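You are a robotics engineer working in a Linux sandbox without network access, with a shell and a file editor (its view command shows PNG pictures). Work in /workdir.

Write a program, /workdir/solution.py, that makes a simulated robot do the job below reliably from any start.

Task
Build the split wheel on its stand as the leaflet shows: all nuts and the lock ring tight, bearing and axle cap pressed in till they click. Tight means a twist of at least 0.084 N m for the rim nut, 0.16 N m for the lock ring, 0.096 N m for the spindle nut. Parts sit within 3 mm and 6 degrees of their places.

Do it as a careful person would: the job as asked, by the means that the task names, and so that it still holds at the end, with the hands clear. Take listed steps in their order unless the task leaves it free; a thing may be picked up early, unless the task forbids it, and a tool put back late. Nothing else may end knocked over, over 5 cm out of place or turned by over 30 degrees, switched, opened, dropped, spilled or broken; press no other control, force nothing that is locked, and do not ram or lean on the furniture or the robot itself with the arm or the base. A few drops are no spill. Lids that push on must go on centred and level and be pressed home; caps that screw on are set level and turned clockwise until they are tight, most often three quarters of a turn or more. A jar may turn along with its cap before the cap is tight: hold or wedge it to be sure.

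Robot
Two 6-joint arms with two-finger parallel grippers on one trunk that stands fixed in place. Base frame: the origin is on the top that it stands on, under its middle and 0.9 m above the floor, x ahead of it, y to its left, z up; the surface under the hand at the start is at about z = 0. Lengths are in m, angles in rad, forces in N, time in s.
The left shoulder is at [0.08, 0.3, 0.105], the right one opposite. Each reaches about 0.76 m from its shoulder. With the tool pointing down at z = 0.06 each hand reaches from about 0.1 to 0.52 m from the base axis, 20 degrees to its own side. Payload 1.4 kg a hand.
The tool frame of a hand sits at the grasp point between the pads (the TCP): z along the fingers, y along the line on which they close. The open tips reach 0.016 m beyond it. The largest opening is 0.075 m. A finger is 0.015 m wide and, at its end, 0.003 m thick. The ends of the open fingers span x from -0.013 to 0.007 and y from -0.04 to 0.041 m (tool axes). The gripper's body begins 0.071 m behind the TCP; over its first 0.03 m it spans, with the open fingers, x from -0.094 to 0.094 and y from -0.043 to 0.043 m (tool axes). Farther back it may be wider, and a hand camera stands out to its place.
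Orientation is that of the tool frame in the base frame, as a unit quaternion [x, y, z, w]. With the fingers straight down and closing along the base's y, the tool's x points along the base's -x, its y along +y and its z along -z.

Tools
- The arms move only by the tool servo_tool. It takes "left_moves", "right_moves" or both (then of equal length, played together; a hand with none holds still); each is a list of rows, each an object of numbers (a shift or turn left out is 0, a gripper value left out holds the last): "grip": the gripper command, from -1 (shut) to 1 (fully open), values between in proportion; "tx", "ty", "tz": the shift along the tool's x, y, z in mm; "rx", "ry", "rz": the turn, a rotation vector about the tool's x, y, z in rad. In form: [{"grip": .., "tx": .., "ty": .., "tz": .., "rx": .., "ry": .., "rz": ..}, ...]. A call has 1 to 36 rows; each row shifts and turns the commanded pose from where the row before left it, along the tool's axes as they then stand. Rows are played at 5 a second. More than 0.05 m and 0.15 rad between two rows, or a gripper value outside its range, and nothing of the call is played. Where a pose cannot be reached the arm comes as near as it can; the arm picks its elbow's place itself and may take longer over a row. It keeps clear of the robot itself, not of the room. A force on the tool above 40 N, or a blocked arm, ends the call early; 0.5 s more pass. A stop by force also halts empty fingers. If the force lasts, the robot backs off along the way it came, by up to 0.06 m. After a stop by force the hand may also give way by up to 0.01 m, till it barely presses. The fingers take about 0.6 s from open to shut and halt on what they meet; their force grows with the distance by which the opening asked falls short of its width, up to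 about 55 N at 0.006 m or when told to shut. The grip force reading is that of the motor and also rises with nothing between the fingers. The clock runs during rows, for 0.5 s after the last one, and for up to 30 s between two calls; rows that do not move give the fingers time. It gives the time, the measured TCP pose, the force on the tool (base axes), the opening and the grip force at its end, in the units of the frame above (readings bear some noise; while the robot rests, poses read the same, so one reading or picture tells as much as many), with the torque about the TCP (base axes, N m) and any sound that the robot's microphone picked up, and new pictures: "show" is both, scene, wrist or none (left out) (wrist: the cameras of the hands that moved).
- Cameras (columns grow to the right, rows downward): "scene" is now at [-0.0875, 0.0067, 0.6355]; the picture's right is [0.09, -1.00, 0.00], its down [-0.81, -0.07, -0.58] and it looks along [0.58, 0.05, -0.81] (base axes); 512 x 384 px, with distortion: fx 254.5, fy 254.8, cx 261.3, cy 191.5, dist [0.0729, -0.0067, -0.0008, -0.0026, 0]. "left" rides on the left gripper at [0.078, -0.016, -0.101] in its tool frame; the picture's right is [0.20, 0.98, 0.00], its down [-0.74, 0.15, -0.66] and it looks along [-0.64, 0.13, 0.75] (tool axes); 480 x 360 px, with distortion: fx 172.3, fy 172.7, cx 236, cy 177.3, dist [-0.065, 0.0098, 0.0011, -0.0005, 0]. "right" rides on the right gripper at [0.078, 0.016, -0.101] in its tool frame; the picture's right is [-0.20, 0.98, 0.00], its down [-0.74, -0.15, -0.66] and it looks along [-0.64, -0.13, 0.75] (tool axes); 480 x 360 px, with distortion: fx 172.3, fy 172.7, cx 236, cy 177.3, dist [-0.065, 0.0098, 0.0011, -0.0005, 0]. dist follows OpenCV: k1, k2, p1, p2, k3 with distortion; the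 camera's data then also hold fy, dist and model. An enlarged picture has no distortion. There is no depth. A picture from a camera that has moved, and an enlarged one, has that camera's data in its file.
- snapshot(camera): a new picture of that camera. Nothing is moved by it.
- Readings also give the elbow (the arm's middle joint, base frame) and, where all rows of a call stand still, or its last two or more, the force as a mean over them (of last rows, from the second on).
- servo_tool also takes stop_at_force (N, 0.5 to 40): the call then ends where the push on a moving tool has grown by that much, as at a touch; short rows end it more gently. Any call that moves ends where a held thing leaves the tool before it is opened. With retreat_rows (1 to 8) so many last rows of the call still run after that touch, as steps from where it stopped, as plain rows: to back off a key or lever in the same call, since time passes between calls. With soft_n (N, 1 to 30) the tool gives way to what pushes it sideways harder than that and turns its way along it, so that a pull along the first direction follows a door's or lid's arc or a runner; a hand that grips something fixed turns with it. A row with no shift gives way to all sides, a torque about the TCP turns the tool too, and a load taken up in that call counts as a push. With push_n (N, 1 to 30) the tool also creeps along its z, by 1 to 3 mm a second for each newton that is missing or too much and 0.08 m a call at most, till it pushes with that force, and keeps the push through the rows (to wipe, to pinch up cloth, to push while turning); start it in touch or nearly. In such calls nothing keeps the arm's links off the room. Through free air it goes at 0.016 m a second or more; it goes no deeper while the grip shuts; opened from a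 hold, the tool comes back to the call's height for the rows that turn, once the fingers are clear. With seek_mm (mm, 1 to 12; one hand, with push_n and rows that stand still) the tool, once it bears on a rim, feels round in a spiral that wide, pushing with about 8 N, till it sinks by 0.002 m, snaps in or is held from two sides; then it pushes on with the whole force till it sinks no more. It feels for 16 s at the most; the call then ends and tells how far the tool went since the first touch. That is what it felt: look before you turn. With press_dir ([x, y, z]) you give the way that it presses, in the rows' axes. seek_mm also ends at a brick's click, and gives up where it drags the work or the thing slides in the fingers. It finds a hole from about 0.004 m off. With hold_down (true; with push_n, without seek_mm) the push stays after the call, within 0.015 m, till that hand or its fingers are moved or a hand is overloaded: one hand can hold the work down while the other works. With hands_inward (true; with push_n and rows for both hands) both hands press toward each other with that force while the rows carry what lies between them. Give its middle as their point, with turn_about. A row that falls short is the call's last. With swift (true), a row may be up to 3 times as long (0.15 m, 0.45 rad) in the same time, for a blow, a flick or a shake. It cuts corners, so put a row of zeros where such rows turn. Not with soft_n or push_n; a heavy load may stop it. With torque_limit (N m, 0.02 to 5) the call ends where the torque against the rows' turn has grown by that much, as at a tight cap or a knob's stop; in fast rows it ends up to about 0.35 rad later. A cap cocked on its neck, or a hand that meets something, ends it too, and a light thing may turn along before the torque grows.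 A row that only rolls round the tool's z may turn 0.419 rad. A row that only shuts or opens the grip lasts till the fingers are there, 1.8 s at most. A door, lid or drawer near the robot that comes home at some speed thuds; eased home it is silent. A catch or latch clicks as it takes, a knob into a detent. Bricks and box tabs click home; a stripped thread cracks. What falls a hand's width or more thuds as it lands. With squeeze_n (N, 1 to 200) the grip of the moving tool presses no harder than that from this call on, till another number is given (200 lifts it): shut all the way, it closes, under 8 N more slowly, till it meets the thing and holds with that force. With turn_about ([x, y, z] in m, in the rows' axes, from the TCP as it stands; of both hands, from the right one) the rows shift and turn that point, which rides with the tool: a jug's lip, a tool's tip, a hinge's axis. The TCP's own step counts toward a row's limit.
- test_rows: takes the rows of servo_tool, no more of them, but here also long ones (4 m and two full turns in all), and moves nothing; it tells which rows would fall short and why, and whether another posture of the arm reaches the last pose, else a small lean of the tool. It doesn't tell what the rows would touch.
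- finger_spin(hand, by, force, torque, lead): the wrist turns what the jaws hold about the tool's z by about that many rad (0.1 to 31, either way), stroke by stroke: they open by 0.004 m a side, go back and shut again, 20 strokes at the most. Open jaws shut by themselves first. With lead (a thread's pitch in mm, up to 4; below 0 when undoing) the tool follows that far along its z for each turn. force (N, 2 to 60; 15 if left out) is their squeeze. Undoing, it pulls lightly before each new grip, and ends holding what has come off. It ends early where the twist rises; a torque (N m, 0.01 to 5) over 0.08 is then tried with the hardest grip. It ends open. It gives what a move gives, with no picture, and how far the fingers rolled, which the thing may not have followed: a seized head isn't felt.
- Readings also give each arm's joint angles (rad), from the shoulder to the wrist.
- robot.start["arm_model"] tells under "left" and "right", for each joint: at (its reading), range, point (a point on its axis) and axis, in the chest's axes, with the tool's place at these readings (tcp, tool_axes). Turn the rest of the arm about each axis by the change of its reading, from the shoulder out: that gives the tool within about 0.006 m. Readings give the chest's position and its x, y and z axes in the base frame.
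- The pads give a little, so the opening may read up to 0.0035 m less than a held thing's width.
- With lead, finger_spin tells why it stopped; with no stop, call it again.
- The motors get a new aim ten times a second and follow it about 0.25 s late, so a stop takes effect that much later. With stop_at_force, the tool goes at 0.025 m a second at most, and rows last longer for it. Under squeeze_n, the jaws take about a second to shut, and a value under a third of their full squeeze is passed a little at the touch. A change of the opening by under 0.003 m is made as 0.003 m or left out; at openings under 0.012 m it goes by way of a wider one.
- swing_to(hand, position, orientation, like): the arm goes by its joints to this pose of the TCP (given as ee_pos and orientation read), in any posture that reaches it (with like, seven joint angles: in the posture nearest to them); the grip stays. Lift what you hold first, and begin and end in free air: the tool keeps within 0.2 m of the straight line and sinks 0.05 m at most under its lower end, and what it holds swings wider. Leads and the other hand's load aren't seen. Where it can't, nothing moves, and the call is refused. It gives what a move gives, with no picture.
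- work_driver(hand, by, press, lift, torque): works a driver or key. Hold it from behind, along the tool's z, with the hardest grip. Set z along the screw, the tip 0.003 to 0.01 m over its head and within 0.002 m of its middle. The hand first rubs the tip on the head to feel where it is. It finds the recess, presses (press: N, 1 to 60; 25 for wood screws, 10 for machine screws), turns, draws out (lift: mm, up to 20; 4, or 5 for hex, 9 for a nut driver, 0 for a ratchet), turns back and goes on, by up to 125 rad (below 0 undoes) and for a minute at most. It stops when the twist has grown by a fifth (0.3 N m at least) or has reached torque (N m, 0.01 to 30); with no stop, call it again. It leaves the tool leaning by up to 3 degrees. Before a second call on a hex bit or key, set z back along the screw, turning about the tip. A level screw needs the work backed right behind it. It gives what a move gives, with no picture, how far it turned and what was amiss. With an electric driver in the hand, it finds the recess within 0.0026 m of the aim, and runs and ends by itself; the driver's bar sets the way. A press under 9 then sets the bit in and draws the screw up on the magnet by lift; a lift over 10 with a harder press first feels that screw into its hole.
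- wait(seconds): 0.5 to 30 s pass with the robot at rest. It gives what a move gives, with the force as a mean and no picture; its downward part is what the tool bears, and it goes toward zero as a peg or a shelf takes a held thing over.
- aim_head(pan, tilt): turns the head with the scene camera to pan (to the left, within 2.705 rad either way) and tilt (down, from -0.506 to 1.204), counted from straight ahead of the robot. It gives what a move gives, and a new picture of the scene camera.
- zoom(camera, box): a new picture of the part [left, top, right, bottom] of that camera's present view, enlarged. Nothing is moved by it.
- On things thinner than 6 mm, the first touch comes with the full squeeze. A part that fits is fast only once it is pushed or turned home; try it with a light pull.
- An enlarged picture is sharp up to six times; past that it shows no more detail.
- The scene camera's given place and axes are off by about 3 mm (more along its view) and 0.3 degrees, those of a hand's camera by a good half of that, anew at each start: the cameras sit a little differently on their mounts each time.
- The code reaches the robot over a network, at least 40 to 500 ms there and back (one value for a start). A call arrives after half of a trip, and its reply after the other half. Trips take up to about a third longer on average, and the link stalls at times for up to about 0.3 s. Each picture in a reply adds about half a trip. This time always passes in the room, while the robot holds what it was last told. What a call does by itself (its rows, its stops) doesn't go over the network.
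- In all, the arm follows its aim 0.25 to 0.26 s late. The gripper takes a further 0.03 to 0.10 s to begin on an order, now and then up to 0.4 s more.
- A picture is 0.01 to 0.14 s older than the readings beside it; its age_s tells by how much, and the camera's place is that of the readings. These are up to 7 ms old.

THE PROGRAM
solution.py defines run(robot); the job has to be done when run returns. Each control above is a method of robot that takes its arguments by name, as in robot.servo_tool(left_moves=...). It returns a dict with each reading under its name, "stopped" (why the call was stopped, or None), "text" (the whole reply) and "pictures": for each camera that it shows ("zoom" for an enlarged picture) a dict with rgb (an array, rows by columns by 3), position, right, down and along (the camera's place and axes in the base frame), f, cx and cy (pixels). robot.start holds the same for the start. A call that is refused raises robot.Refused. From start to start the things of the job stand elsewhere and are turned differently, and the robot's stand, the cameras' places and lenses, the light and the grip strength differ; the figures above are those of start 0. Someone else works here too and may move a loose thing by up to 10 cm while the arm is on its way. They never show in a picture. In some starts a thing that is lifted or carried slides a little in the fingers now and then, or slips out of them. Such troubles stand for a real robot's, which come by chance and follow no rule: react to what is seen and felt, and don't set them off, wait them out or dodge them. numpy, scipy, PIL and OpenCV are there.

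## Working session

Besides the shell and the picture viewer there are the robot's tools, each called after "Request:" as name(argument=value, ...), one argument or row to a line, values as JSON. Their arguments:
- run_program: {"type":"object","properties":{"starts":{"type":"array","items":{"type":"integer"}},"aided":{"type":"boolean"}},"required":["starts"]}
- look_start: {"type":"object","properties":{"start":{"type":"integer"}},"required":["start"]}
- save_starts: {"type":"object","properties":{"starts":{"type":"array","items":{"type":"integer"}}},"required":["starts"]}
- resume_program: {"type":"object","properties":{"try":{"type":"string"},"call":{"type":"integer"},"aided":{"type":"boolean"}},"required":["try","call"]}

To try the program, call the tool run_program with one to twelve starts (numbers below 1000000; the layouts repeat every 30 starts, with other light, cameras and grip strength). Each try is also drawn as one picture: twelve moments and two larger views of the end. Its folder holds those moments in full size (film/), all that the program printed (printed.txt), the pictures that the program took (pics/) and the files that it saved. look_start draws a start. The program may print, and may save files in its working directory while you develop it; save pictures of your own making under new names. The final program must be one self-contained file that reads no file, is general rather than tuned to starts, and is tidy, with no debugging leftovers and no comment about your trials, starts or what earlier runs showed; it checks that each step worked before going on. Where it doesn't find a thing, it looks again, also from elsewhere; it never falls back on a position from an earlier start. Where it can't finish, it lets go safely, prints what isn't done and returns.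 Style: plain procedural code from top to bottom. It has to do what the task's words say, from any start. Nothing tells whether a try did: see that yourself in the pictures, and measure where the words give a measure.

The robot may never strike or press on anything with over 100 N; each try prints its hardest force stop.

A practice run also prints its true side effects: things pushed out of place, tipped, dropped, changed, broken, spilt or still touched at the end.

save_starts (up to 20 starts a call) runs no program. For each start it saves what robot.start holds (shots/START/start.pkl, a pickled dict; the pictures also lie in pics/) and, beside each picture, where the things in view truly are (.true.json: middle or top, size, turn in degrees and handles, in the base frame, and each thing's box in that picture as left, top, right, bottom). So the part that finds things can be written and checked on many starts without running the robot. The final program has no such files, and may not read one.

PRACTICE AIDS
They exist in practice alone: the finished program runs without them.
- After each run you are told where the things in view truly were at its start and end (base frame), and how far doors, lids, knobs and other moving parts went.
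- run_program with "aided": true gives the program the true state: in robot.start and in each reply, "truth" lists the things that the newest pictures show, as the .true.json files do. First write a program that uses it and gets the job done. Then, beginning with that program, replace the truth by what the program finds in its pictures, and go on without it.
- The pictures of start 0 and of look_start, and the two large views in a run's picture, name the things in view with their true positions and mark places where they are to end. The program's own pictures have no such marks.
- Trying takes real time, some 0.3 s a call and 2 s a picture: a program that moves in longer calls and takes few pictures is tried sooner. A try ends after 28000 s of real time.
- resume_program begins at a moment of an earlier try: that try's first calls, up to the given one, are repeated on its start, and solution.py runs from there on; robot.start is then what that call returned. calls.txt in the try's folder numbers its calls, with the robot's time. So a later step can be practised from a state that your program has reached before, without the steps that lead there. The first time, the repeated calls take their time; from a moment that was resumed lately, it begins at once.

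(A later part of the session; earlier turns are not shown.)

```bash
cd /workdir; cat src/a_head.py src/b_vision.py
```

```text
"""Builds the split wheel on its stand, step by step as the leaflet shows.

The scene camera maps the kit. Each hand then calibrates itself against that map with its own
camera, and every grasp and fitting is aimed by matching models of the parts to a close picture.
Units are m and rad, except in the tables, which say what they use. A pose is a 4 x 4 matrix.
"""
from types import SimpleNamespace as Thing

import cv2
import numpy as np
from scipy.ndimage import map_coordinates
from scipy.spatial.transform import Rotation

MM = 0.001
DEG = np.pi / 180
UP = np.array([0.0, 0.0, 1.0])
TIP = 16 * MM
PINCH = np.array([0, 0, 13]) * MM
OPENING = 75 * MM
BOARD_SIZE = np.array([217.6, 778, 9]) * MM
BOARD_COLOUR = np.array([95, 122, 138])
LEAFLET_SIZE = np.array([4, 420, 307]) * MM
LEAFLET_LEAN = 12 * DEG


class Setback(Exception):
    """A step did not work out; the message says how."""


# ---------------------------------------------------------------- the kit and the leaflet's steps

def ring(inner, outer, height, outer_bevel=0.0, inner_bevel=0.0):
    half = [(inner, inner_bevel), (inner + inner_bevel, 0), (outer - outer_bevel, 0), (outer, outer_bevel)]
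    return list(dict.fromkeys(half + [(r, height - z) for r, z in half[::-1]]))


def peg(radius, height, pin):
    return [(0, 0), (radius, 0), (radius, height), (pin, height), (pin, height + 3), (0, height + 3)]


def bolt_circle(radius, count, first):
    angles = (first + np.arange(count) * 360 / count) * DEG
    return [(radius * np.cos(a), radius * np.sin(a)) for a in angles]


STUDS = bolt_circle(50, 4, 45)

# In mm and degrees. profile: the (radius, height) outline that is turned about the part's axis;
# marks: further circles (radius, height, x, y); corners: the radii of the corners of a polygon that
# stands for the outermost wall; period: the turn after which it looks the same; sided: it has an
# upper side; shiny: its walls mirror what it lies on, so only its marks show; peg: what it rests on
# in the kit; colour: as seen beside a board of BOARD_COLOUR.
SHAPES = {
    "hub": dict(profile=[(0, 0), (25, 0), (25, 16.2), (68.8, 16.2), (68.8, 18.3), (61, 18.4), (61, 46),
                         (59.05, 50.4), (17, 50.4), (17, 93.6), (15.8, 95.2), (13.9, 95.2), (13.2, 88),
                         (9.3, 88), (9.3, 49), (5, 49), (5, 126.2), (4.4, 127.1), (0, 127.1)],
                period=90, sided=True, colour=(208, 217, 209)),
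    "tyre": dict(profile=[(61.5, 2), (70, 0), (80, 0.5), (88.4, 4.8), (91.6, 12), (92, 18.5), (91.6, 25),
                          (88.4, 32.2), (80, 36.5), (70, 37), (61.5, 35)], colour=(58, 60, 55)),
    "outer rim": dict(profile=[(17.6, 0), (59, 0), (59, 6), (68.7, 6), (68.7, 9), (23, 9), (23, 19), (17.6, 19)],
                      marks=[(4.55, 9, x, y) for x, y in STUDS], period=90, sided=True, colour=(18, 92, 167)),
    "brake rotor": dict(profile=[(17.6, 0), (54.9, 0), (54.9, 2.7), (23.7, 2.7), (23.7, 9), (17.6, 9)],
                        sided=True, peg="rotor peg", colour=(174, 182, 174)),
    "disc spacer": dict(profile=ring(17.6, 22.5, 8.1, 0.6, 0.6), colour=(212, 91, 82)),
    "axle spacer": dict(profile=ring(5.3, 9, 10, 0.4, 0.8), colour=(13, 95, 47)),
    "spacer tube": dict(profile=ring(5.7, 8, 38, 0.4, 0.6), colour=(95, 65, 16)),
    "axle cap": dict(profile=[(0, 0), (8, 0), (8.5, 0.5), (8.5, 10.9), (5.5, 14.1), (0, 14.1)],
                     sided=True, colour=(211, 178, 38)),
    "rim nut": dict(profile=ring(4.3, 6.5, 10), corners=[7.5] * 6, period=60, colour=(100, 100, 20)),
    "hub bearing": dict(profile=ring(5.2, 13, 8, 0.8, 0.5), marks=[(10.6, 8, 0, 0), (6.9, 8, 0, 0)],
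                        colour=(185, 137, 93)),
    "lock ring": dict(profile=[(18.6, 0), (22.8, 0), (22.8, 9), (17.2, 9), (17.2, 1.8)],
                      corners=[24, 22.8] * 30, period=12, colour=(32, 38, 46)),
    "spindle nut": dict(profile=ring(5.3, 8.5, 9), corners=[9.8] * 6, period=60, colour=(190, 200, 193)),
    "wide washer": dict(profile=ring(5.3, 12.5, 3, 0.4, 0.8), marks=[(12.5, 2.6, 0, 0), (5.3, 2.3, 0, 0)],
                        shiny=True, peg="wide peg", colour=(154, 162, 160)),
    "rim washer": dict(profile=ring(4.3, 8.5, 2.1, 0.5, 0.5), marks=[(8.5, 1.6, 0, 0), (4.3, 1.6, 0, 0)],
                       shiny=True, peg="washer peg", colour=(144, 149, 144)),
    "stud": dict(profile=[(0, 0), (3.9, 0), (3.9, 21.6), (3, 22.9), (0, 22.9)]),
    "rotor peg": dict(profile=peg(24, 10, 17), colour=(180, 182, 165)),
    "wide peg": dict(profile=peg(8, 9, 4.7), colour=(180, 182, 165)),
    "washer peg": dict(profile=peg(5.8, 9, 3.7), colour=(180, 182, 165)),
}

# Heights in mm over the hub's foot. seat: the part's foot on the finished wheel; gates: where the foot enters
# something tight on its way down; rest: how far over its seat the part lies till it is screwed or pressed home;
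# drop: how far over its seat it is let go, where the fingers can't follow it; studs: one goes on each stud;
# pitch and twist (N m): its thread and how hard it is tightened; press: the fingers' opening for pressing it.
STEPS = [
    dict(kind="tyre", seat=18.4, gates=[50.4], drop=13),
    dict(kind="outer rim", seat=50, gates=[95.2, 73.3]),
    dict(kind="rim washer", seat=59, gates=[73.3], drop=5.5, studs=True),
    dict(kind="rim nut", seat=61, gates=[73.3], rest=7.4, studs=True, pitch=1.25, twist=0.26),
    dict(kind="disc spacer", seat=69, gates=[95.2]),
    dict(kind="brake rotor", seat=77, gates=[95.2]),
    dict(kind="lock ring", seat=86, gates=[95.2], rest=3.6, pitch=1, twist=0.4),
    dict(kind="spacer tube", seat=49.5, gates=[127], drop=18),
    dict(kind="hub bearing", seat=88, gates=[127], rest=2, drop=6, press=16),
    dict(kind="axle spacer", seat=96, gates=[127]),
    dict(kind="wide washer", seat=106, gates=[127]),
    dict(kind="spindle nut", seat=109, gates=[127], rest=7.8, pitch=1.25, twist=0.28),
    dict(kind="axle cap", seat=118, gates=[127], rest=2, press=0),
]

# In mm. tips: how far over the part's foot the fingertips grip; across: its width there;
# aside: the grip's distance from the part's axis; squeeze (N): a limit for what a hard grip might spoil.
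GRASPS = {
    "tyre": dict(tips=20, across=30.5, aside=76.7),
    "outer rim": dict(tips=10, across=46),
    "rim washer": dict(tips=-2.5, across=17),
    "rim nut": dict(tips=1.5, across=13),
    "disc spacer": dict(tips=1.2, across=44.6),
    "brake rotor": dict(tips=3.7, across=47.4),
    "lock ring": dict(tips=1.5, across=47.5),
    "spacer tube": dict(tips=29, across=15.8),
    "hub bearing": dict(tips=2, across=25.6),
    "axle spacer": dict(tips=2, across=17.8),
    "wide washer": dict(tips=-2.5, across=25),
    "spindle nut": dict(tips=1.5, across=17),
    "axle cap": dict(tips=2.5, across=17, squeeze=30),
}


# ---------------------------------------------------------------- poses

def pose(position=(0, 0, 0), turn=(0, 0, 0)):
    """A pose from a position and a rotation vector."""
    T = np.eye(4)
    T[:3, :3] = Rotation.from_rotvec(turn).as_matrix()
    T[:3, 3] = position
    return T


def nudged(T, step):
    """T shifted by step[:3] and turned about its own origin by step[3:], both in the outer axes."""
    out = pose(T[:3, 3] + step[:3], step[3:])
    out[:3, :3] = out[:3, :3] @ T[:3, :3]
    return out


def difference(A, B):
    """The step that nudges B into A."""
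    turn = Rotation.from_matrix(A[..., :3, :3] @ np.swapaxes(B[..., :3, :3], -1, -2)).as_rotvec()
    return np.concatenate([A[..., :3, 3] - B[..., :3, 3], turn], -1)


def about_z(angle):
    return pose(turn=(0, 0, angle))


def raised(T, height):
    return pose(height * UP) @ T


def inverse(T):
    return np.linalg.inv(T)


def carried(T, points):
    return points @ np.swapaxes(T[..., :3, :3], -1, -2) + T[..., None, :3, 3]


def length(v):
    return np.linalg.norm(v, axis=-1)


def unit(v):
    return v / (length(v)[..., None] + 1e-12)


def heading(T):
    """The turn about the vertical, read from the y axis, which stays level in parts and in the tool."""
    return np.arctan2(-T[0, 1], T[1, 1])


def lean(T):
    return np.arccos(np.clip(T[2, 2], -1, 1))


def is_askew(T):
    """Whether a part neither stands nor lies flat."""
    return abs(wrapped(lean(T), np.pi / 2)) > 2 * DEG


def wrapped(angle, period=2 * np.pi):
    return (angle + period / 2) % period - period / 2


def spread(xy=0.0, z=0.0, tilt=0.0, yaw=0.0):
    """The covariance of a pose from its uncertainties in mm and degrees."""
    return np.diag(np.array([xy * MM, xy * MM, z * MM, tilt * DEG, tilt * DEG, yaw * DEG]) ** 2)


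def grid_of(xs, ys):
    return np.stack(np.meshgrid(xs, ys, [0.0]), -1).reshape(-1, 3)


# ---------------------------------------------------------------- models of the parts and the fingers

def profile_of(kind):
    return np.array(SHAPES[kind]["profile"], float) * MM


def radius_of(kind):
    return profile_of(kind)[:, 0].max()


def height_of(kind):
    return profile_of(kind)[:, 1].max()


def period_of(kind):
    return SHAPES[kind].get("period", 0) * DEG


def flipped(kind, T):
    return T @ pose(height_of(kind) * UP, (0, np.pi, 0))


def doubt_of(part, xy, z, tilt, yaw):
    """As spread, without a turn that would not show."""
    return spread(xy, z, tilt, yaw * (period_of(part.kind) > 0 or lean(part.pose) > 30 * DEG))


def section_of(kind):
    """The signed distance to the profile, on a grid of 0.25 mm that begins 20 mm under the foot."""
    shape = SHAPES[kind]
    if "section" not in shape:
        corners = np.array(shape["profile"], float) + [0, 20]
        filled = np.zeros((corners.max(0)[::-1] * 4 + 80).astype(int), np.uint8)
        cv2.fillPoly(filled, [np.rint(corners * 4).astype(np.int32)], 1)
        outside, inside = (cv2.distanceTransform(m, cv2.DIST_L2, 5) for m in (1 - filled, filled))
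        shape["section"] = (outside - np.maximum(inside - 1, 0)) * MM / 4
    return shape["section"]


def distance_to(kind, points):
    """How far points in the part's own frame lie outside it."""
    section = section_of(kind)
    cells = np.rint(np.stack([points[..., 2] * 4000 + 80, length(points[..., :2]) * 4000], -1))
    inside = np.clip(cells, 0, np.array(section.shape) - 1).astype(int)
    return section[inside[..., 0], inside[..., 1]] + np.abs(cells - inside).max(-1) / 4000


def surface_points(kind):
    count = int(np.clip(radius_of(kind) / MM * 0.8, 12, 60))
    return np.array([(x, y, z) for r, z in profile_of(kind) for x, y in bolt_circle(r, count, 0)])


def body_points(kind, count):
    """Points spread through the part's material."""
    rng = np.random.default_rng(0)
    points = rng.uniform((-1, -1, 0), (1, 1, 1), (200 * count, 3)) * ([radius_of(kind)] * 2 + [height_of(kind)])
    return points[distance_to(kind, points) < -0.4 * MM][:count]


def box_about(T, radius, height):
    return carried(T, np.array([(x, y, z) for x, y in bolt_circle(radius, 8, 0) for z in (0, height)]))


def solids_of(parts):
    """The (kind, pose) pairs that make up the parts."""
    return [(part.kind, part.pose) for part in parts] + [
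        ("stud", part.pose @ pose(np.array([x, y, 50.4]) * MM)) for part in parts if part.kind == "hub" for x, y in STUDS]


def outline(kind, eye, spacing):
    """Points and tangents of the edges and silhouettes that face the eye, all in the part's frame."""
    shape, profile = SHAPES[kind], profile_of(kind)
    sides = np.roll(profile, -1, 0) - profile
    normals = unit(np.c_[sides[:, 1], -sides[:, 0]])
    points, tangents = [], []

    def add_circle(radius, centre, faces=None):
        angles = np.linspace(0, 2 * np.pi, int(np.clip(2 * np.pi * radius / spacing, 16, 160)), endpoint=False)
        out = np.c_[np.cos(angles), np.sin(angles), 0 * angles]
        on = out * radius + centre
        keep = np.ones(len(on), bool)
        if faces is not None:
            a, b = (((eye - on) * (out * n[0] + UP * n[1])).sum(1) > 0 for n in faces)
            keep = (a != b) | (a & b & (faces[0] @ faces[1] < 0.5))
        points.append(on[keep])
        tangents.append(np.cross(UP, out)[keep])

    def add_line(a, b):
        count = int(np.clip(length(b - a) / spacing, 2, 20))
        points.append(np.linspace(a, b, count + 2)[1:-1])
        tangents.append(np.tile(unit(b - a), (count, 1)))

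    for i, (r, z) in enumerate([] if "shiny" in shape else profile):
        before, after = normals[i - 1], normals[i]
        if r == 0 or before[0] * after[1] <= before[1] * after[0]:
            continue
        if "corners" in shape and r == profile[:, 0].max():
            radii = np.array(shape["corners"]) * MM
            corners = np.c_[radii[:, None] * bolt_circle(1, len(radii), 0), np.full(len(radii), z)]
            ends = np.roll(corners, -1, 0)
            facing = ((eye - corners) * np.cross(ends - corners, UP)).sum(1) > 0
            for k in range(len(radii)):
                if facing[k] or (eye[2] - z) * (2 * (z > 0) - 1) > 0:
                    add_line(corners[k], ends[k])
                if z == 0 and facing[k] != facing[k - 1] and radii[k] == radii.max():
                    add_line(corners[k], corners[k] + UP * sides[i, 1])
            continue
        add_circle(r, UP * z, (before, after))
        if after[0] > 0.9999 and sides[i, 1] > 3 * MM and length(eye[:2]) > r:
            for side in (1, -1):
                angle = np.arctan2(eye[1], eye[0]) + side * np.arccos(r / length(eye[:2]))
                foot = np.array([r * np.cos(angle), r * np.sin(angle), z])
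                add_line(foot, foot + UP * sides[i, 1])
    for r, z, x, y in shape.get("marks", []):
        add_circle(r * MM, np.array([x, y, z]) * MM)
    return np.vstack(points), np.vstack(tangents)


def finger_back(z):
    """The tool x of a finger's sloping edge at the tool z."""
    return np.interp(z, np.array([-60, -40, -20, 0, 16]) * MM, np.array([-94, -62, -41, -20, -5]) * MM)


def finger_thickness(z):
    return np.interp(z, np.array([-60, -20, 16]) * MM, np.array([27, 10, 3]) * MM)


def finger_ends(width):
    return np.array([(x * MM, side * (width / 2 + 1.5 * MM), TIP) for x in (7, -5) for side in (1, -1)])


def hand_points(width):
    """Points on the fingers and the palm, in the tool frame."""
    points = [(x, y, -64 * MM) for x in np.arange(-94, 15, 9) * MM for y in np.arange(-45, 46, 9) * MM]
    for z in np.array([16, 12, 8, 3, -3, -10, -18, -26, -34, -42, -51, -60]) * MM:
        for x in np.linspace(finger_back(z), 7 * MM, int((7 * MM - finger_back(z)) / (7 * MM)) + 2):
            points += [(x, side * (width / 2 + t), z) for side in (1, -1) for t in (0, finger_thickness(z))]
    return np.array(points)


def in_fingers(points, width):
    """Which points of the tool frame lie in the fingers or the gripper's body, with a little to spare."""
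    x, y, z = points[..., 0], np.abs(points[..., 1]) - width / 2, points[..., 2]
    return ((z < TIP + MM) & (x < 8 * MM) & (x > finger_back(z) - MM)
            & ((y > -0.5 * MM) | (z < -58 * MM)) & (y < finger_thickness(z) + 1.5 * MM))


def hidden(points, viewer, solids):
    """Which points the solids or the viewer's fingers hide from its camera."""
    eye = (viewer.pose @ viewer.mount)[:3, 3]
    rays, reach = unit(eye - points), length(eye - points)
    out = np.zeros(len(points), bool)
    if viewer.width is not None:
        steps = np.arange(70, 160, 1.5) * MM
        along = carried(inverse(viewer.pose), eye - steps[:, None] * rays[:, None])
        out = (in_fingers(along, viewer.width) & (steps < reach[:, None] + MM)).any(1)
    for kind, T in solids:
        size = np.hypot(radius_of(kind), height_of(kind) / 2)
        start, way = carried(inverse(T), points), rays @ T[:3, :3]
        to_middle = UP * height_of(kind) / 2 - start
        nearest = np.clip((to_middle * way).sum(1), 0, reach)
        near = ~out & (length(to_middle - nearest[:, None] * way) < size)
        if near.any():
            steps = np.cumsum(np.minimum(0.3 * 1.15 ** np.arange(100), 2.5)) * MM
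            lengths = np.maximum(nearest[near] - size, 0)[:, None] + steps[steps < 2 * size]
            out[near] = (distance_to(kind, start[near, None] + lengths[..., None] * way[near, None]) < -0.2 * MM).any(1)
    return out


# ---------------------------------------------------------------- pictures

def camera_pose(picture):
    T = pose(picture["position"])
    T[:3, :3] = Rotation.from_matrix(np.c_[picture["right"], picture["down"], picture["along"]]).as_matrix()
    return T


def view_of(picture, camera):
    """A picture without distortion, ready for matching, as taken from the given camera pose."""
    tones = cv2.GaussianBlur(picture["rgb"].astype(np.float32), (0, 0), 0.8)
    tones += 10
    return Thing(pose=camera, f=picture["f"], centre=np.array([picture["cx"], picture["cy"]]), rgb=picture["rgb"],
                 tones=np.sqrt(tones, out=tones), edges=None)


def project(view, points):
    seen = carried(inverse(view.pose), points)
    return view.centre + view.f * seen[..., :2] / np.maximum(seen[..., 2:], 1e-3)


def in_view(view, points, margin=4):
    pixels = project(view, points)
    return ((pixels > margin) & (pixels < np.array(view.rgb.shape[1::-1]) - 1 - margin)).all(-1)


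def cropped(view, points):
    """The part of the view that holds the points."""
    pixels, size = project(view, points), np.array(view.rgb.shape[1::-1])
    low = np.clip(pixels.min(0) - 8, 0, size - 16).astype(int)
    high = np.clip(pixels.max(0) + 8, low + 16, size).astype(int)
    window = np.s_[low[1]:high[1], low[0]:high[0]]
    return Thing(pose=view.pose, f=view.f, centre=view.centre - low, rgb=view.rgb[window], tones=view.tones[window],
                 edges=edges_of(view)[(slice(None),) + window])


def zoom_box(lens, camera, points, least):
    """The box of the plain picture that holds the points, at least so many pixels wide."""
    seen = carried(inverse(camera), points)
    xy = np.clip(seen[:, :2] / np.maximum(seen[:, 2:], 1e-3), -1.6, 1.6)
    r2 = (xy ** 2).sum(1, keepdims=True)
    pixels = [lens["cx"], lens["cy"]] + lens["f"] * xy * (1 + lens["dist"][0] * r2 + lens["dist"][1] * r2 ** 2)
    size = np.array(lens["rgb"].shape[1::-1])
    low, high = np.clip(pixels.min(0), 0, size), np.clip(pixels.max(0), 0, size)
    half = size * np.clip(((high - low) / size).max(), least / size[0], 0.8) / 2
    middle = np.clip((low + high) / 2, half, size - half)
    return [int(v) for v in np.r_[middle - half, middle + half]]


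def pixel_index(pixels, shape):
    return tuple(np.clip(pixels[..., k] + 0.5, 0, shape[-1 - k] - 1).astype(int) for k in (1, 0))


def edge_maps(tones):
    gx, gy = cv2.Sobel(tones, -1, 1, 0) / 8, cv2.Sobel(tones, -1, 0, 1) / 8
    xx, xy, yy = (np.einsum("vuc,vuc->vu", a, b) for a, b in ((gx, gx), (gx, gy), (gy, gy)))
    strength, direction = np.sqrt(xx + yy), np.arctan2(2 * xy, xx - yy)
    crest = np.clip(2.5 * (strength / (cv2.GaussianBlur(strength, (0, 0), 2.5) + 0.01) - 0.8), 0, 1)
    weight = 255 * crest * (xx + yy) / (xx + yy + 0.2 ** 2)
    return np.array([np.uint8(weight * np.exp(4 * (np.cos(direction - k * np.pi / 4) - 1)) + 0.5) for k in range(8)])


def edges_of(view):
    """Edge strength from 0 to 255 for each of eight directions; worked out in strips, to spare memory."""
    if view.edges is None:
        view.edges = np.concatenate([edge_maps(view.tones[:, max(left - 12, 0):left + 492])[..., min(left, 12):][..., :480]
                                     for left in range(0, view.rgb.shape[1], 480)], 2)
    return view.edges


def blurred_edges(view, blur):
    return np.array([cv2.GaussianBlur(m, (0, 0), blur) for m in edges_of(view)])


def edge_pixels(view, points, tangents):
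    """The pixels of points on edges, and the edges' normals there."""
    pixels = project(view, points)
    along = unit(project(view, points + 0.1 * MM * tangents) - pixels)
    return pixels, along[..., ::-1] * [1, -1]


def direction_bins(normals):
    return np.rint(np.arctan2(normals[..., 1], normals[..., 0]) / (np.pi / 8)).astype(int) % 8


def edge_support(maps, pixels, normals):
    """The mean edge strength, from 0 to 1, under rows of pixels, each in its direction."""
    return maps[(direction_bins(normals),) + pixel_index(pixels, maps.shape)].mean(-1) / 255


def nearest_edges(view, pixels, normals, reach):
    """How far along each normal the picture's edge lies, and whether there is one."""
    steps = np.arange(-reach - 1, reach + 1.1, 0.5)
    line = pixels[:, None] + steps[:, None] * normals[:, None]
    tones = np.stack([map_coordinates(view.tones[..., c], [line[..., 1], line[..., 0]], order=1, mode="nearest")
                      for c in range(view.tones.shape[2])], -1)
    slope = length(tones[:, 2:] - tones[:, :-2])
    peaks = (slope[:, 1:-1] >= slope[:, :-2]) & (slope[:, 1:-1] > slope[:, 2:])
    best = np.argmax(peaks * slope[:, 1:-1] * np.exp(-(steps[2:-2] / reach) ** 2), 1) + 1
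    a, b, c = (slope[np.arange(len(best)), best + k] for k in (-1, 0, 1))
    return steps[best + 1] + 0.25 * (a - c) / np.minimum(a - 2 * b + c, -1e-6), peaks.any(1) & (b > 0.12)


# ---------------------------------------------------------------- laying models on a picture

def fit_of(kind, T, doubt, free=False):
    """A pose to be fitted, with the covariance of what is expected. A free one is searched for by itself."""
    return Thing(kind=kind, pose=T, expected=T, doubt=doubt, left=doubt, free=free, match=0.0)


def viewer_at(T, doubt, arm=None):
    """The fit of what carries the camera: an arm's tool, with its fingers and load, or the camera alone."""
    viewer = fit_of(None, T, doubt)
    viewer.mount, viewer.width = (arm.mount, arm.width) if arm else (np.eye(4), None)
    viewer.load = [(arm.held.kind, arm.grip)] if arm and arm.held else []
    return viewer


def trace_edges(view, viewer, fits, others):
    """Gives each fit the points and tangents, in its own frame, of those of its edges that the view shows."""
    view.pose = viewer.pose @ viewer.mount
    eye = view.pose[:3, 3]
    solids = solids_of(fits + others) + [(kind, viewer.pose @ grip) for kind, grip in viewer.load]
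    for fit in fits:
        points, tangents = [], []
        for kind, T in solids_of([fit]):
            on, along = outline(kind, carried(inverse(T), eye[None])[0], 4 * length(T[:3, 3] - eye) / view.f)
            points.append(carried(T, on))
            tangents.append(along @ T[:3, :3].T)
        points, tangents = np.vstack(points), np.vstack(tangents)
        keep = in_view(view, points)
        if keep.any():
            keep[keep] = ~hidden(points[keep], viewer, solids)
        fit.points, fit.tangents = carried(inverse(fit.pose), points[keep]), tangents[keep] @ fit.pose[:3, :3]
        fit.count, fit.shown = keep.sum(), keep.mean()


def edges_in_place(fits):
    return (np.vstack([np.zeros((0, 3))] + [carried(fit.pose, fit.points) for fit in fits]),
            np.vstack([np.zeros((0, 3))] + [fit.tangents @ fit.pose[:3, :3].T for fit in fits]))


def pixel_motion(view, points, centre):
    """How the pixels of the points move with a step about the centre: an array of n x 2 x 6."""
    seen = carried(inverse(view.pose), points)
    axes = view.pose[:3, :3].T
    shift = view.f / seen[:, 2, None, None] * (axes[:2] - (seen[:, :2] / seen[:, 2:])[..., None] * axes[2])
    return np.concatenate([shift, np.cross((points - centre)[:, None], shift)], -1)


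def root_of(covariance):
    values, vectors = np.linalg.eigh(covariance)
    return vectors[:, values > 1e-12] * np.sqrt(values[values > 1e-12])


def search_step(view, fits, moved):
    """The step of the moved fit that best lays the fits' edges on the picture, by a random search that narrows."""
    points, tangents = edges_in_place(fits)
    root, rng = root_of(moved.doubt), np.random.default_rng(len(points))
    if len(points) < 12 or root.size == 0:
        return np.zeros(6)
    chosen = rng.permutation(len(points))[:350]
    pixels, normals = edge_pixels(view, points[chosen], tangents[chosen])
    motion = np.float32(pixel_motion(view, points[chosen], moved.pose[:3, 3]) @ root)
    effect = np.einsum("nai,naj->ij", motion, motion) / len(motion)
    mean, scatter, bins = np.zeros(len(effect)), np.eye(len(effect)), direction_bins(normals)
    for attempt in range(16):
        blur = np.sqrt(np.trace(effect @ scatter))
        if blur < 0.8:
            break
        shrink = int(np.clip(blur / 6, 1, min(view.rgb.shape[:2]) / 8))
        maps = [cv2.resize(m, None, fx=1 / shrink, fy=1 / shrink, interpolation=cv2.INTER_AREA) for m in edges_of(view)]
        maps = np.array([cv2.GaussianBlur(np.float32(m), (0, 0), max(0.2 * blur / shrink, 0.6)) for m in maps])
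        tries = np.float32(rng.multivariate_normal(mean, scatter, 1200 if attempt else 5000))
        u, v = (np.clip((pixels[:, k] + 0.5 + tries @ motion[:, k].T) / shrink, 0, maps.shape[2 - k] - 1).astype(int)
                for k in (0, 1))
        score = np.log(maps[bins, v, u].mean(1) + 0.025) - 0.006 * (tries ** 2).sum(1)
        elite = tries[np.argsort(-score)[:45]]
        mean, scatter = elite.mean(0), 0.2 * scatter + 0.9 * np.atleast_2d(np.cov(elite.T))
    return root @ mean


def search_turn(view, fit):
    """The turn about the fit's own axis that best lays its holes, studs and corners on the picture."""
    doubt = np.sqrt(fit.pose[:3, 2] @ fit.doubt[3:, 3:] @ fit.pose[:3, 2])
    telling = np.abs((unit(np.cross(UP, fit.points)) * fit.tangents).sum(1)) < 0.999
    if telling.sum() < 8 or doubt < 1.2 * DEG:
        return 0.0
    angles = np.linspace(-1, 1, 91) * min(3 * doubt, period_of(fit.kind) / 2)
    turned = np.array([fit.pose @ about_z(angle) for angle in angles])
    edges = edge_pixels(view, carried(turned, fit.points[telling]),
                        fit.tangents[telling] @ np.swapaxes(turned[:, :3, :3], 1, 2))
    return angles[np.argmax(edge_support(blurred_edges(view, 1.2), *edges) * np.exp(-0.02 * (angles / doubt) ** 2))]


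def refine(view, viewer, fits, reaches):
    """Draws the viewer and the fits to the nearest edges, looking so many pixels far in each round.

    Leaves in each its pose and remaining covariance, and in each fit the share of its edges that matched.
    """
    fits = [fit for fit in fits if len(fit.points)]
    movers = [viewer] + fits
    roots = [root_of(m.doubt) for m in movers]
    ends = np.cumsum([0] + [root.shape[1] for root in roots])
    columns = [slice(a, b) for a, b in zip(ends, ends[1:])]
    owner = np.repeat(np.arange(1, len(movers)), [len(fit.points) for fit in fits])
    for reach in reaches if fits else ():
        points, tangents = edges_in_place(fits)
        pixels, normals = edge_pixels(view, points, tangents)
        offsets, found = nearest_edges(view, pixels, normals, reach)
        found &= in_view(view, points, 2)
        rows, pull = np.zeros((len(points), ends[-1])), np.zeros(ends[-1])
        for k, (m, root, column) in enumerate(zip(movers, roots, columns)):
            own, sign = (owner > 0, -1) if m is viewer else (owner == k, 1)
            motion = pixel_motion(view, points[own], m.pose[:3, 3])
            rows[own, column] = sign * np.einsum("na,nai->ni", normals[own], motion) @ root
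            pull[column] = np.linalg.lstsq(root, difference(m.expected, m.pose), rcond=None)[0]
        change = np.zeros(ends[-1])
        for scale in reach / np.array([1.5, 2.5, 3.0]):
            weights = found / (1 + ((offsets - rows @ change) / scale) ** 2) ** 2 / 1.5 ** 2
            remaining = np.linalg.inv(rows.T @ (rows * weights[:, None]) + np.eye(ends[-1]))
            change = remaining @ (rows.T @ (weights * offsets) + pull)
        for m, root, column in zip(movers, roots, columns):
            m.pose, m.left = nudged(m.pose, root @ change[column]), root @ remaining[column, column] @ root.T
        matched = found & (np.abs(offsets - rows @ change) < 1.0)
        for k, fit in enumerate(fits, 1):
            fit.match = matched[owner == k].mean()
        view.pose = viewer.pose @ viewer.mount


def lay_on(view, viewer, fits, others):
    """Fits the viewer and the fits to the view, coarsely and then finely. The others only hide things."""
    trace_edges(view, viewer, fits, others)
    free, landmarks = [fit for fit in fits if fit.free], [fit for fit in fits if not fit.free]
    enough = sum(fit.count for fit in landmarks) > 150
    viewer.pose = nudged(viewer.pose, -search_step(view, landmarks if enough else fits, viewer))
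    view.pose = viewer.pose @ viewer.mount
    for fit in free:
        fit.pose = nudged(fit.pose, search_step(view, [fit], fit))
    trace_edges(view, viewer, fits, others)
    refine(view, viewer, fits, (4, 3))
    for fit in free:
        fit.pose = fit.pose @ about_z(search_turn(view, fit))
    trace_edges(view, viewer, fits, others)
    refine(view, viewer, fits, (2.5, 2, 2))
```

```bash
cd /workdir; cat src/c_arm.py src/d_look.py
```

```text
# ---------------------------------------------------------------- the arm and its calibration

JOINTS = [0, 1, 3, 4, 5, 6]
ELBOW_BEND = 30 * DEG  # the least that keeps the arm short of its full stretch
STIFFNESS = np.array([80, 80, 80, 20, 10, 10])  # of each joint, in N m/rad


def ask(world, control, **arguments):
    """Calls a control of the robot, and counts the clicks that it hears."""
    try:
        reply = getattr(world.robot, control)(**arguments)
    except world.robot.Refused as refusal:
        raise Setback(f"the robot refused: {refusal}") from refusal
    heard = reply["text"].partition("heard")[2]
    world.clicks += "snap" in heard or "click" in heard
    return reply


def turned_about(point, turns, shifts=0.0):
    """The motions of turning about a point by rows of rotation vectors, and then shifting."""
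    T = np.tile(np.eye(4), (len(turns), 1, 1))
    T[:, :3, :3] = Rotation.from_rotvec(np.array(turns)).as_matrix()
    T[:, :3, 3] = point - T[:, :3, :3] @ point + shifts
    return T


def links(arm, q, errors=None):
    """For rows of joint angles: the motion of each link from the model's posture, and the tool's pose.

    The errors hold a small step for each joint and the tool, and how far three joints sag under their lever.
    """
    q = np.atleast_2d(q)
    T, chain = np.eye(4), []
    if errors is not None:
        errors = np.broadcast_to(errors, (len(q), 45))
        ideal, q = links(arm, q)[0], q.copy()
        wrist = carried(ideal[4], arm.points[5:])[:, 0]
        for k in (1, 2, 3):
            lever = wrist - carried(ideal[k], arm.points[k:k + 1])[:, 0]
            q[:, k] += errors[:, 41 + k] * (length(lever[:, :2]) - 0.25 * (k < 3)) / 0.25
    for k, point in enumerate([*arm.points, arm.home[:3, 3]]):
        if errors is not None:
            T = T @ turned_about(point, errors[:, 6 * k + 3:6 * k + 6], errors[:, 6 * k:6 * k + 3])
        if k < 6:
            T = T @ turned_about(point, (q[:, k, None] - arm.rest[k]) * arm.axes[k])
            chain.append(T)
    return chain, T @ arm.home


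def joint_effects(arm, chain, tool):
    """How each joint nudges the tool, for rows of postures."""
    axes = np.stack([T[:, :3, :3] @ axis for T, axis in zip(chain, arm.axes)], 1)
    points = np.stack([carried(T, point[None])[:, 0] for T, point in zip(chain, arm.points)], 1)
    return np.concatenate([np.cross(axes, tool[:, None, :3, 3] - points), axes], 2)


def joint_steps(arm, chain, tool, steps):
    """The turns of the joints that nudge the tool by the steps, for rows of postures."""
    J = joint_effects(arm, chain, tool)
    return np.linalg.solve(J @ np.swapaxes(J, 1, 2) + 1e-5 * np.eye(6), J @ steps[..., None])[..., 0]


def joints_for(arm, targets):
    """Joint readings that truly bring the tool to each target, and how far they stay from their limits."""
    targets = np.reshape(targets, (-1, 4, 4))
    wrist = carried(targets, carried(inverse(arm.home), arm.points[5:]))[:, 0] - arm.points[0]
    bearing = np.arctan2(wrist[:, 1], wrist[:, 0])
    q = np.tile([0, 0.6, 1.2, 1.2, np.pi / 2, 0], (len(targets), 1))
    q[:, 0] = bearing * np.sign(arm.axes[0, 2])
    q[:, 5] = wrapped(np.arctan2(-targets[:, 0, 1], targets[:, 1, 1]) - bearing) * np.sign(arm.axes[5, 2])
    for _ in range(9):
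        chain, tool = links(arm, q, arm.errors)
        miss = difference(targets, tool)
        if np.abs(miss).max() < 2e-5:
            break
        step = joint_steps(arm, chain, tool, miss)
        q += step / np.maximum(1, np.abs(step).max(1, keepdims=True) / 0.4)
    room = np.minimum(q - arm.limits[:, 0], arm.limits[:, 1] - q).min(1)
    return q, np.where(np.abs(miss).max(1) < 0.5 * MM, room, -1.0)


def note_readings(arm, reply):
    arm.reading = pose(reply[arm.name + "_ee_pos"], Rotation.from_quat(reply[arm.name + "_orientation"]).as_rotvec())
    arm.q = np.array(reply[arm.name + "_joint angles"])[JOINTS]
    arm.width = reply[arm.name + "_grip_width"]
    arm.force, arm.twist = np.array(reply[arm.name + "_wrist_force"]), reply[arm.name + "_torque"][2]


def make_arm(start, name):
    """An arm's model and state.

    aim: the commanded pose; lead: by how much the joints' commands must lead them; errors and doubt: the
    calibration and its covariance; play: what the last look showed beyond it; grip: the held part's pose
    in the tool frame; anchor: the same when the part last moved in the fingers; girth: how much more
    room than expected the robot wants round its upper arm.
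    """
    model, chest = start["arm_model"][name], pose(start["chest position"])
    chest[:3, :3] = np.array(start["chest axes"]).T
    home = pose(model["tcp"], Rotation.from_matrix(np.array(model["tool_axes"]).T).as_rotvec())
    arm = Thing(name=name, home=chest @ home, rest=np.array(model["at"])[JOINTS],
                limits=np.array(model["range"])[JOINTS], lens=start["pictures"][name],
                axes=unit(np.array(model["axis"])[JOINTS] @ chest[:3, :3].T),
                points=carried(chest, np.array(model["point"])[JOINTS]),
                parked=False, calibrated=False, mount_known=False, gain=1.0, girth=0.0,
                errors=np.zeros(45), play=np.zeros(6), lead=np.zeros(6), held=None, grip=None, anchor=None)
    arm.limits[2, 0] = ELBOW_BEND
    note_readings(arm, start)
    arm.aim, arm.mount = arm.reading, inverse(arm.reading) @ camera_pose(arm.lens)
    arm.doubt = np.zeros((45, 45))
    for k in range(7):
        block = spread(7, 5, 0.7, 0.7) if k == 0 else spread(1, 1, 0.25, 0.25)
        if k < 6:
            block[3:, 3:] += np.outer(arm.axes[k], arm.axes[k]) * (1.8 * DEG) ** 2
        arm.doubt[6 * k:6 * k + 6, 6 * k:6 * k + 6] = block
    arm.doubt[42:, 42:] = np.eye(3) * (0.6 * DEG) ** 2
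    arm.first_doubt = arm.doubt
    return arm


def modelled_tool(arm):
    return links(arm, arm.q, arm.errors)[1][0] @ inverse(links(arm, arm.q)[1][0]) @ arm.reading


def tool_pose(arm):
    """Where the tool truly is."""
    return nudged(modelled_tool(arm), arm.play)


def held_pose(arm):
    return tool_pose(arm) @ arm.grip


def error_effects(arm, q):
    tools = links(arm, np.tile(q, (46, 1)), arm.errors + 1e-5 * np.eye(46, 45))[1]
    return difference(tools[:45], tools[45]).T / 1e-5


def tool_doubt(arm, q, slack=0.0):
    """The covariance of the modelled tool pose in a posture, with a share of the first doubt added."""
    effects = error_effects(arm, q)
    return effects @ (arm.doubt + slack * arm.first_doubt) @ effects.T + spread(0.6, 0.5, 0.15, 0.15)


def learn_tool(arm, seen, slack):
    """Takes in a fit of the tool that began from modelled_tool and tool_doubt with that slack."""
    arm.doubt = arm.doubt + slack * arm.first_doubt
    gain = arm.doubt @ error_effects(arm, arm.q).T @ np.linalg.inv(seen.doubt)
    arm.errors = arm.errors + gain @ difference(seen.pose, seen.expected)
    arm.doubt = arm.doubt - gain @ (seen.doubt - seen.left) @ gain.T
    arm.play = difference(seen.pose, modelled_tool(arm))


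# ---------------------------------------------------------------- looking with a hand's camera

def standing(world, ignore=()):
    """The parts whose places are known and that no hand holds."""
    return [part for part in world.parts if part.state not in ("lost", "held") and all(part is not p for p in ignore)]


def take_picture(world, arm, points, least):
    camera = modelled_tool(arm) @ arm.mount
    reply = ask(world, "zoom", camera=arm.name, box=zoom_box(arm.lens, camera, points, least))
    return view_of(reply["pictures"]["zoom"], camera)


def match_view(world, arm, view, part, doubt, slack):
    """Fits the tool, the parts around and, within its doubt, one wanted part to a view. Changes nothing."""
    tool = viewer_at(modelled_tool(arm), tool_doubt(arm, arm.q, slack), arm)
    view.pose = tool.pose @ tool.mount
    fits = [fit_of(p.kind, p.pose, p.doubt) for p in standing(world, [part])
            if length(project(view, p.pose[None, :3, 3])[0] - view.centre) < 2.5 * view.f]
    fits += [fit_of(part.kind, part.pose, doubt, free=True)] if part else []
    lay_on(view, tool, fits, [])
    count = sum(fit.count for fit in fits)
    return Thing(tool=tool, fits=fits, slack=slack, count=count,
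                 match=sum(fit.match * fit.count for fit in fits) / max(count, 1),
                 sure=any(fit.count > 30 and fit.match > 0.75 and not fit.free for fit in fits))


def grip_doubt(arm, slide, aside, tilt):
    """The covariance of the held part's pose: it slides down and swivels about the pinch more than aside."""
    tool, kind = tool_pose(arm), arm.held.kind
    closing, lever = tool[:3, 1], held_pose(arm)[:3, 3] - carried(tool, PINCH[None])[0]
    level = unit(np.cross(closing, UP))
    shifts = [UP * slide * MM, closing * 0.3 * MM, level * (aside * MM + 0.02 * max(radius_of(kind) - 14 * MM, 0))]
    turns = [closing * tilt * DEG, level * tilt * DEG / 3, UP * tilt * DEG * (period_of(kind) > 0)]
    ways = np.array([np.r_[shift, 0, 0, 0] for shift in shifts] + [np.r_[np.cross(turn, lever), turn] for turn in turns])
    return ways.T @ ways


def follow_grip(world, arm, view):
    """Finds how the held part now lies in the fingers, and returns that fit.

    One camera hardly tells its distance, so a larger move is believed only where it matches clearly better.
    """
    tool, best = viewer_at(tool_pose(arm), spread(), arm), None
    tool.load = []
    for freedom in ((0.7, 0, 1.2), (3, 0, 5), (3, 3, 10)):
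        fit = fit_of(arm.held.kind, held_pose(arm), grip_doubt(arm, *freedom), free=True)
        fit.expected, fit.moved = (fit.pose, True) if best else (tool.pose @ arm.anchor, False)
        lay_on(view, tool, [fit], standing(world))
        if best is None or fit.match > best.match + 0.12:
            best = fit
        if best.match > 0.75:
            break
    if best.count > 15 and best.match > 0.4:
        arm.grip = inverse(tool.pose) @ best.pose
        arm.anchor = arm.grip if best.moved else arm.anchor
    return best


def sight_to_load(arm):
    return unit((held_pose(arm) - tool_pose(arm) @ arm.mount)[:3, 3])


def correct_height(arm, height):
    """Takes in how high a small held part is by touch, and shifts it along the camera's line of sight to there."""
    rise, sight = height - held_pose(arm)[2, 3], sight_to_load(arm)
    if radius_of(arm.held.kind) < 30 * MM and abs(rise) < 4 * MM:
        arm.grip = arm.anchor = inverse(tool_pose(arm)) @ pose(sight * rise / sight[2]) @ held_pose(arm)


def look(world, arm, part=None, doubt=None, about=None, least=100):
    """Looks at a part, at the held part and about further points, and takes in what matched.

    Returns the view, which tells whether the hand found its bearings in it and whether the part was seen.
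    """
    margin = 12 * MM + 2 * np.sqrt(np.trace(tool_doubt(arm, arm.q)[:2, :2]))
    points = [] if about is None else [about]
    if part:
        points.append(box_about(part.pose, radius_of(part.kind) + margin, height_of(part.kind)))
    if arm.held:
        points.append(box_about(held_pose(arm), radius_of(arm.held.kind) + 4 * MM, height_of(arm.held.kind)))
    view = take_picture(world, arm, np.vstack(points), least)
    found = match_view(world, arm, view, part, doubt, 0.0002)
    if found.count > 150 and found.match < 0.5 and not found.sure:
        wider = match_view(world, arm, view, part, doubt, 0.15)
        found = wider if wider.match > max(found.match + 0.15, 0.55) else found
    view.placed = found.sure or (found.count > 30 and found.match > 0.45)
    if view.placed:
        learn_tool(arm, found.tool, found.slack)
    view.seen = bool(part) and found.fits[-1].count > 15 and found.fits[-1].match > 0.52
    if view.seen:
        part.pose = pose(tool_pose(arm)[:3, 3] - found.tool.pose[:3, 3]) @ found.fits[-1].pose
    if arm.held:
        follow_grip(world, arm, view)
    view.viewer, view.gain = viewer_at(tool_pose(arm), spread(), arm), arm.gain
    view.pose = view.viewer.pose @ arm.mount
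    return view


def fingertip_pixel(view, tip, root):
    """The end of the dark finger that points from root to about tip, in pixels."""
    light = view.rgb.max(2)
    pixels = np.stack(np.indices(light.shape)[::-1], -1)
    near = length(pixels - tip) < 1.5 * length(tip - root)
    dark = near & (light <= np.percentile(light[near], [3, 60]).mean())
    labels = cv2.connectedComponents(dark.astype(np.uint8))[1]
    finger = pixels[labels == np.argmax(np.bincount(labels[dark]))]
    ahead = finger @ unit(tip - root)
    return finger[ahead > ahead.max() - 3].mean(0)


def calibrate_mount(world, arm):
    """Finds where the hand's camera truly sits, from its view of the two fingertips. Returns whether it could."""
    tips, roots = (np.array([(7 * MM, side * (arm.width / 2 + out), z) for side in (1, -1)])
                   for out, z in ((1.3 * MM, TIP), (2.5 * MM, 2 * MM)))
    view = take_picture(world, arm, carried(modelled_tool(arm), np.vstack([tips * 1.3, roots * [1, 1.3, -5]])), 100)
    view.pose = arm.mount
    pixels = np.array([fingertip_pixel(view, *pair) for pair in zip(project(view, tips), project(view, roots))])
    rays = np.c_[(pixels - view.centre) / view.f, [1, 1]] @ arm.mount[:3, :3].T
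    depths = np.linalg.lstsq(rays.T * [1, -1], tips[0] - tips[1], rcond=None)[0]
    eyes = tips - depths[:, None] * rays
    if length(eyes[0] - eyes[1]) > 1.2 * MM or length(eyes.mean(0) - arm.mount[:3, 3]) > 8 * MM:
        return False
    arm.mount = pose(eyes.mean(0) - arm.mount[:3, 3]) @ arm.mount
    return True
```

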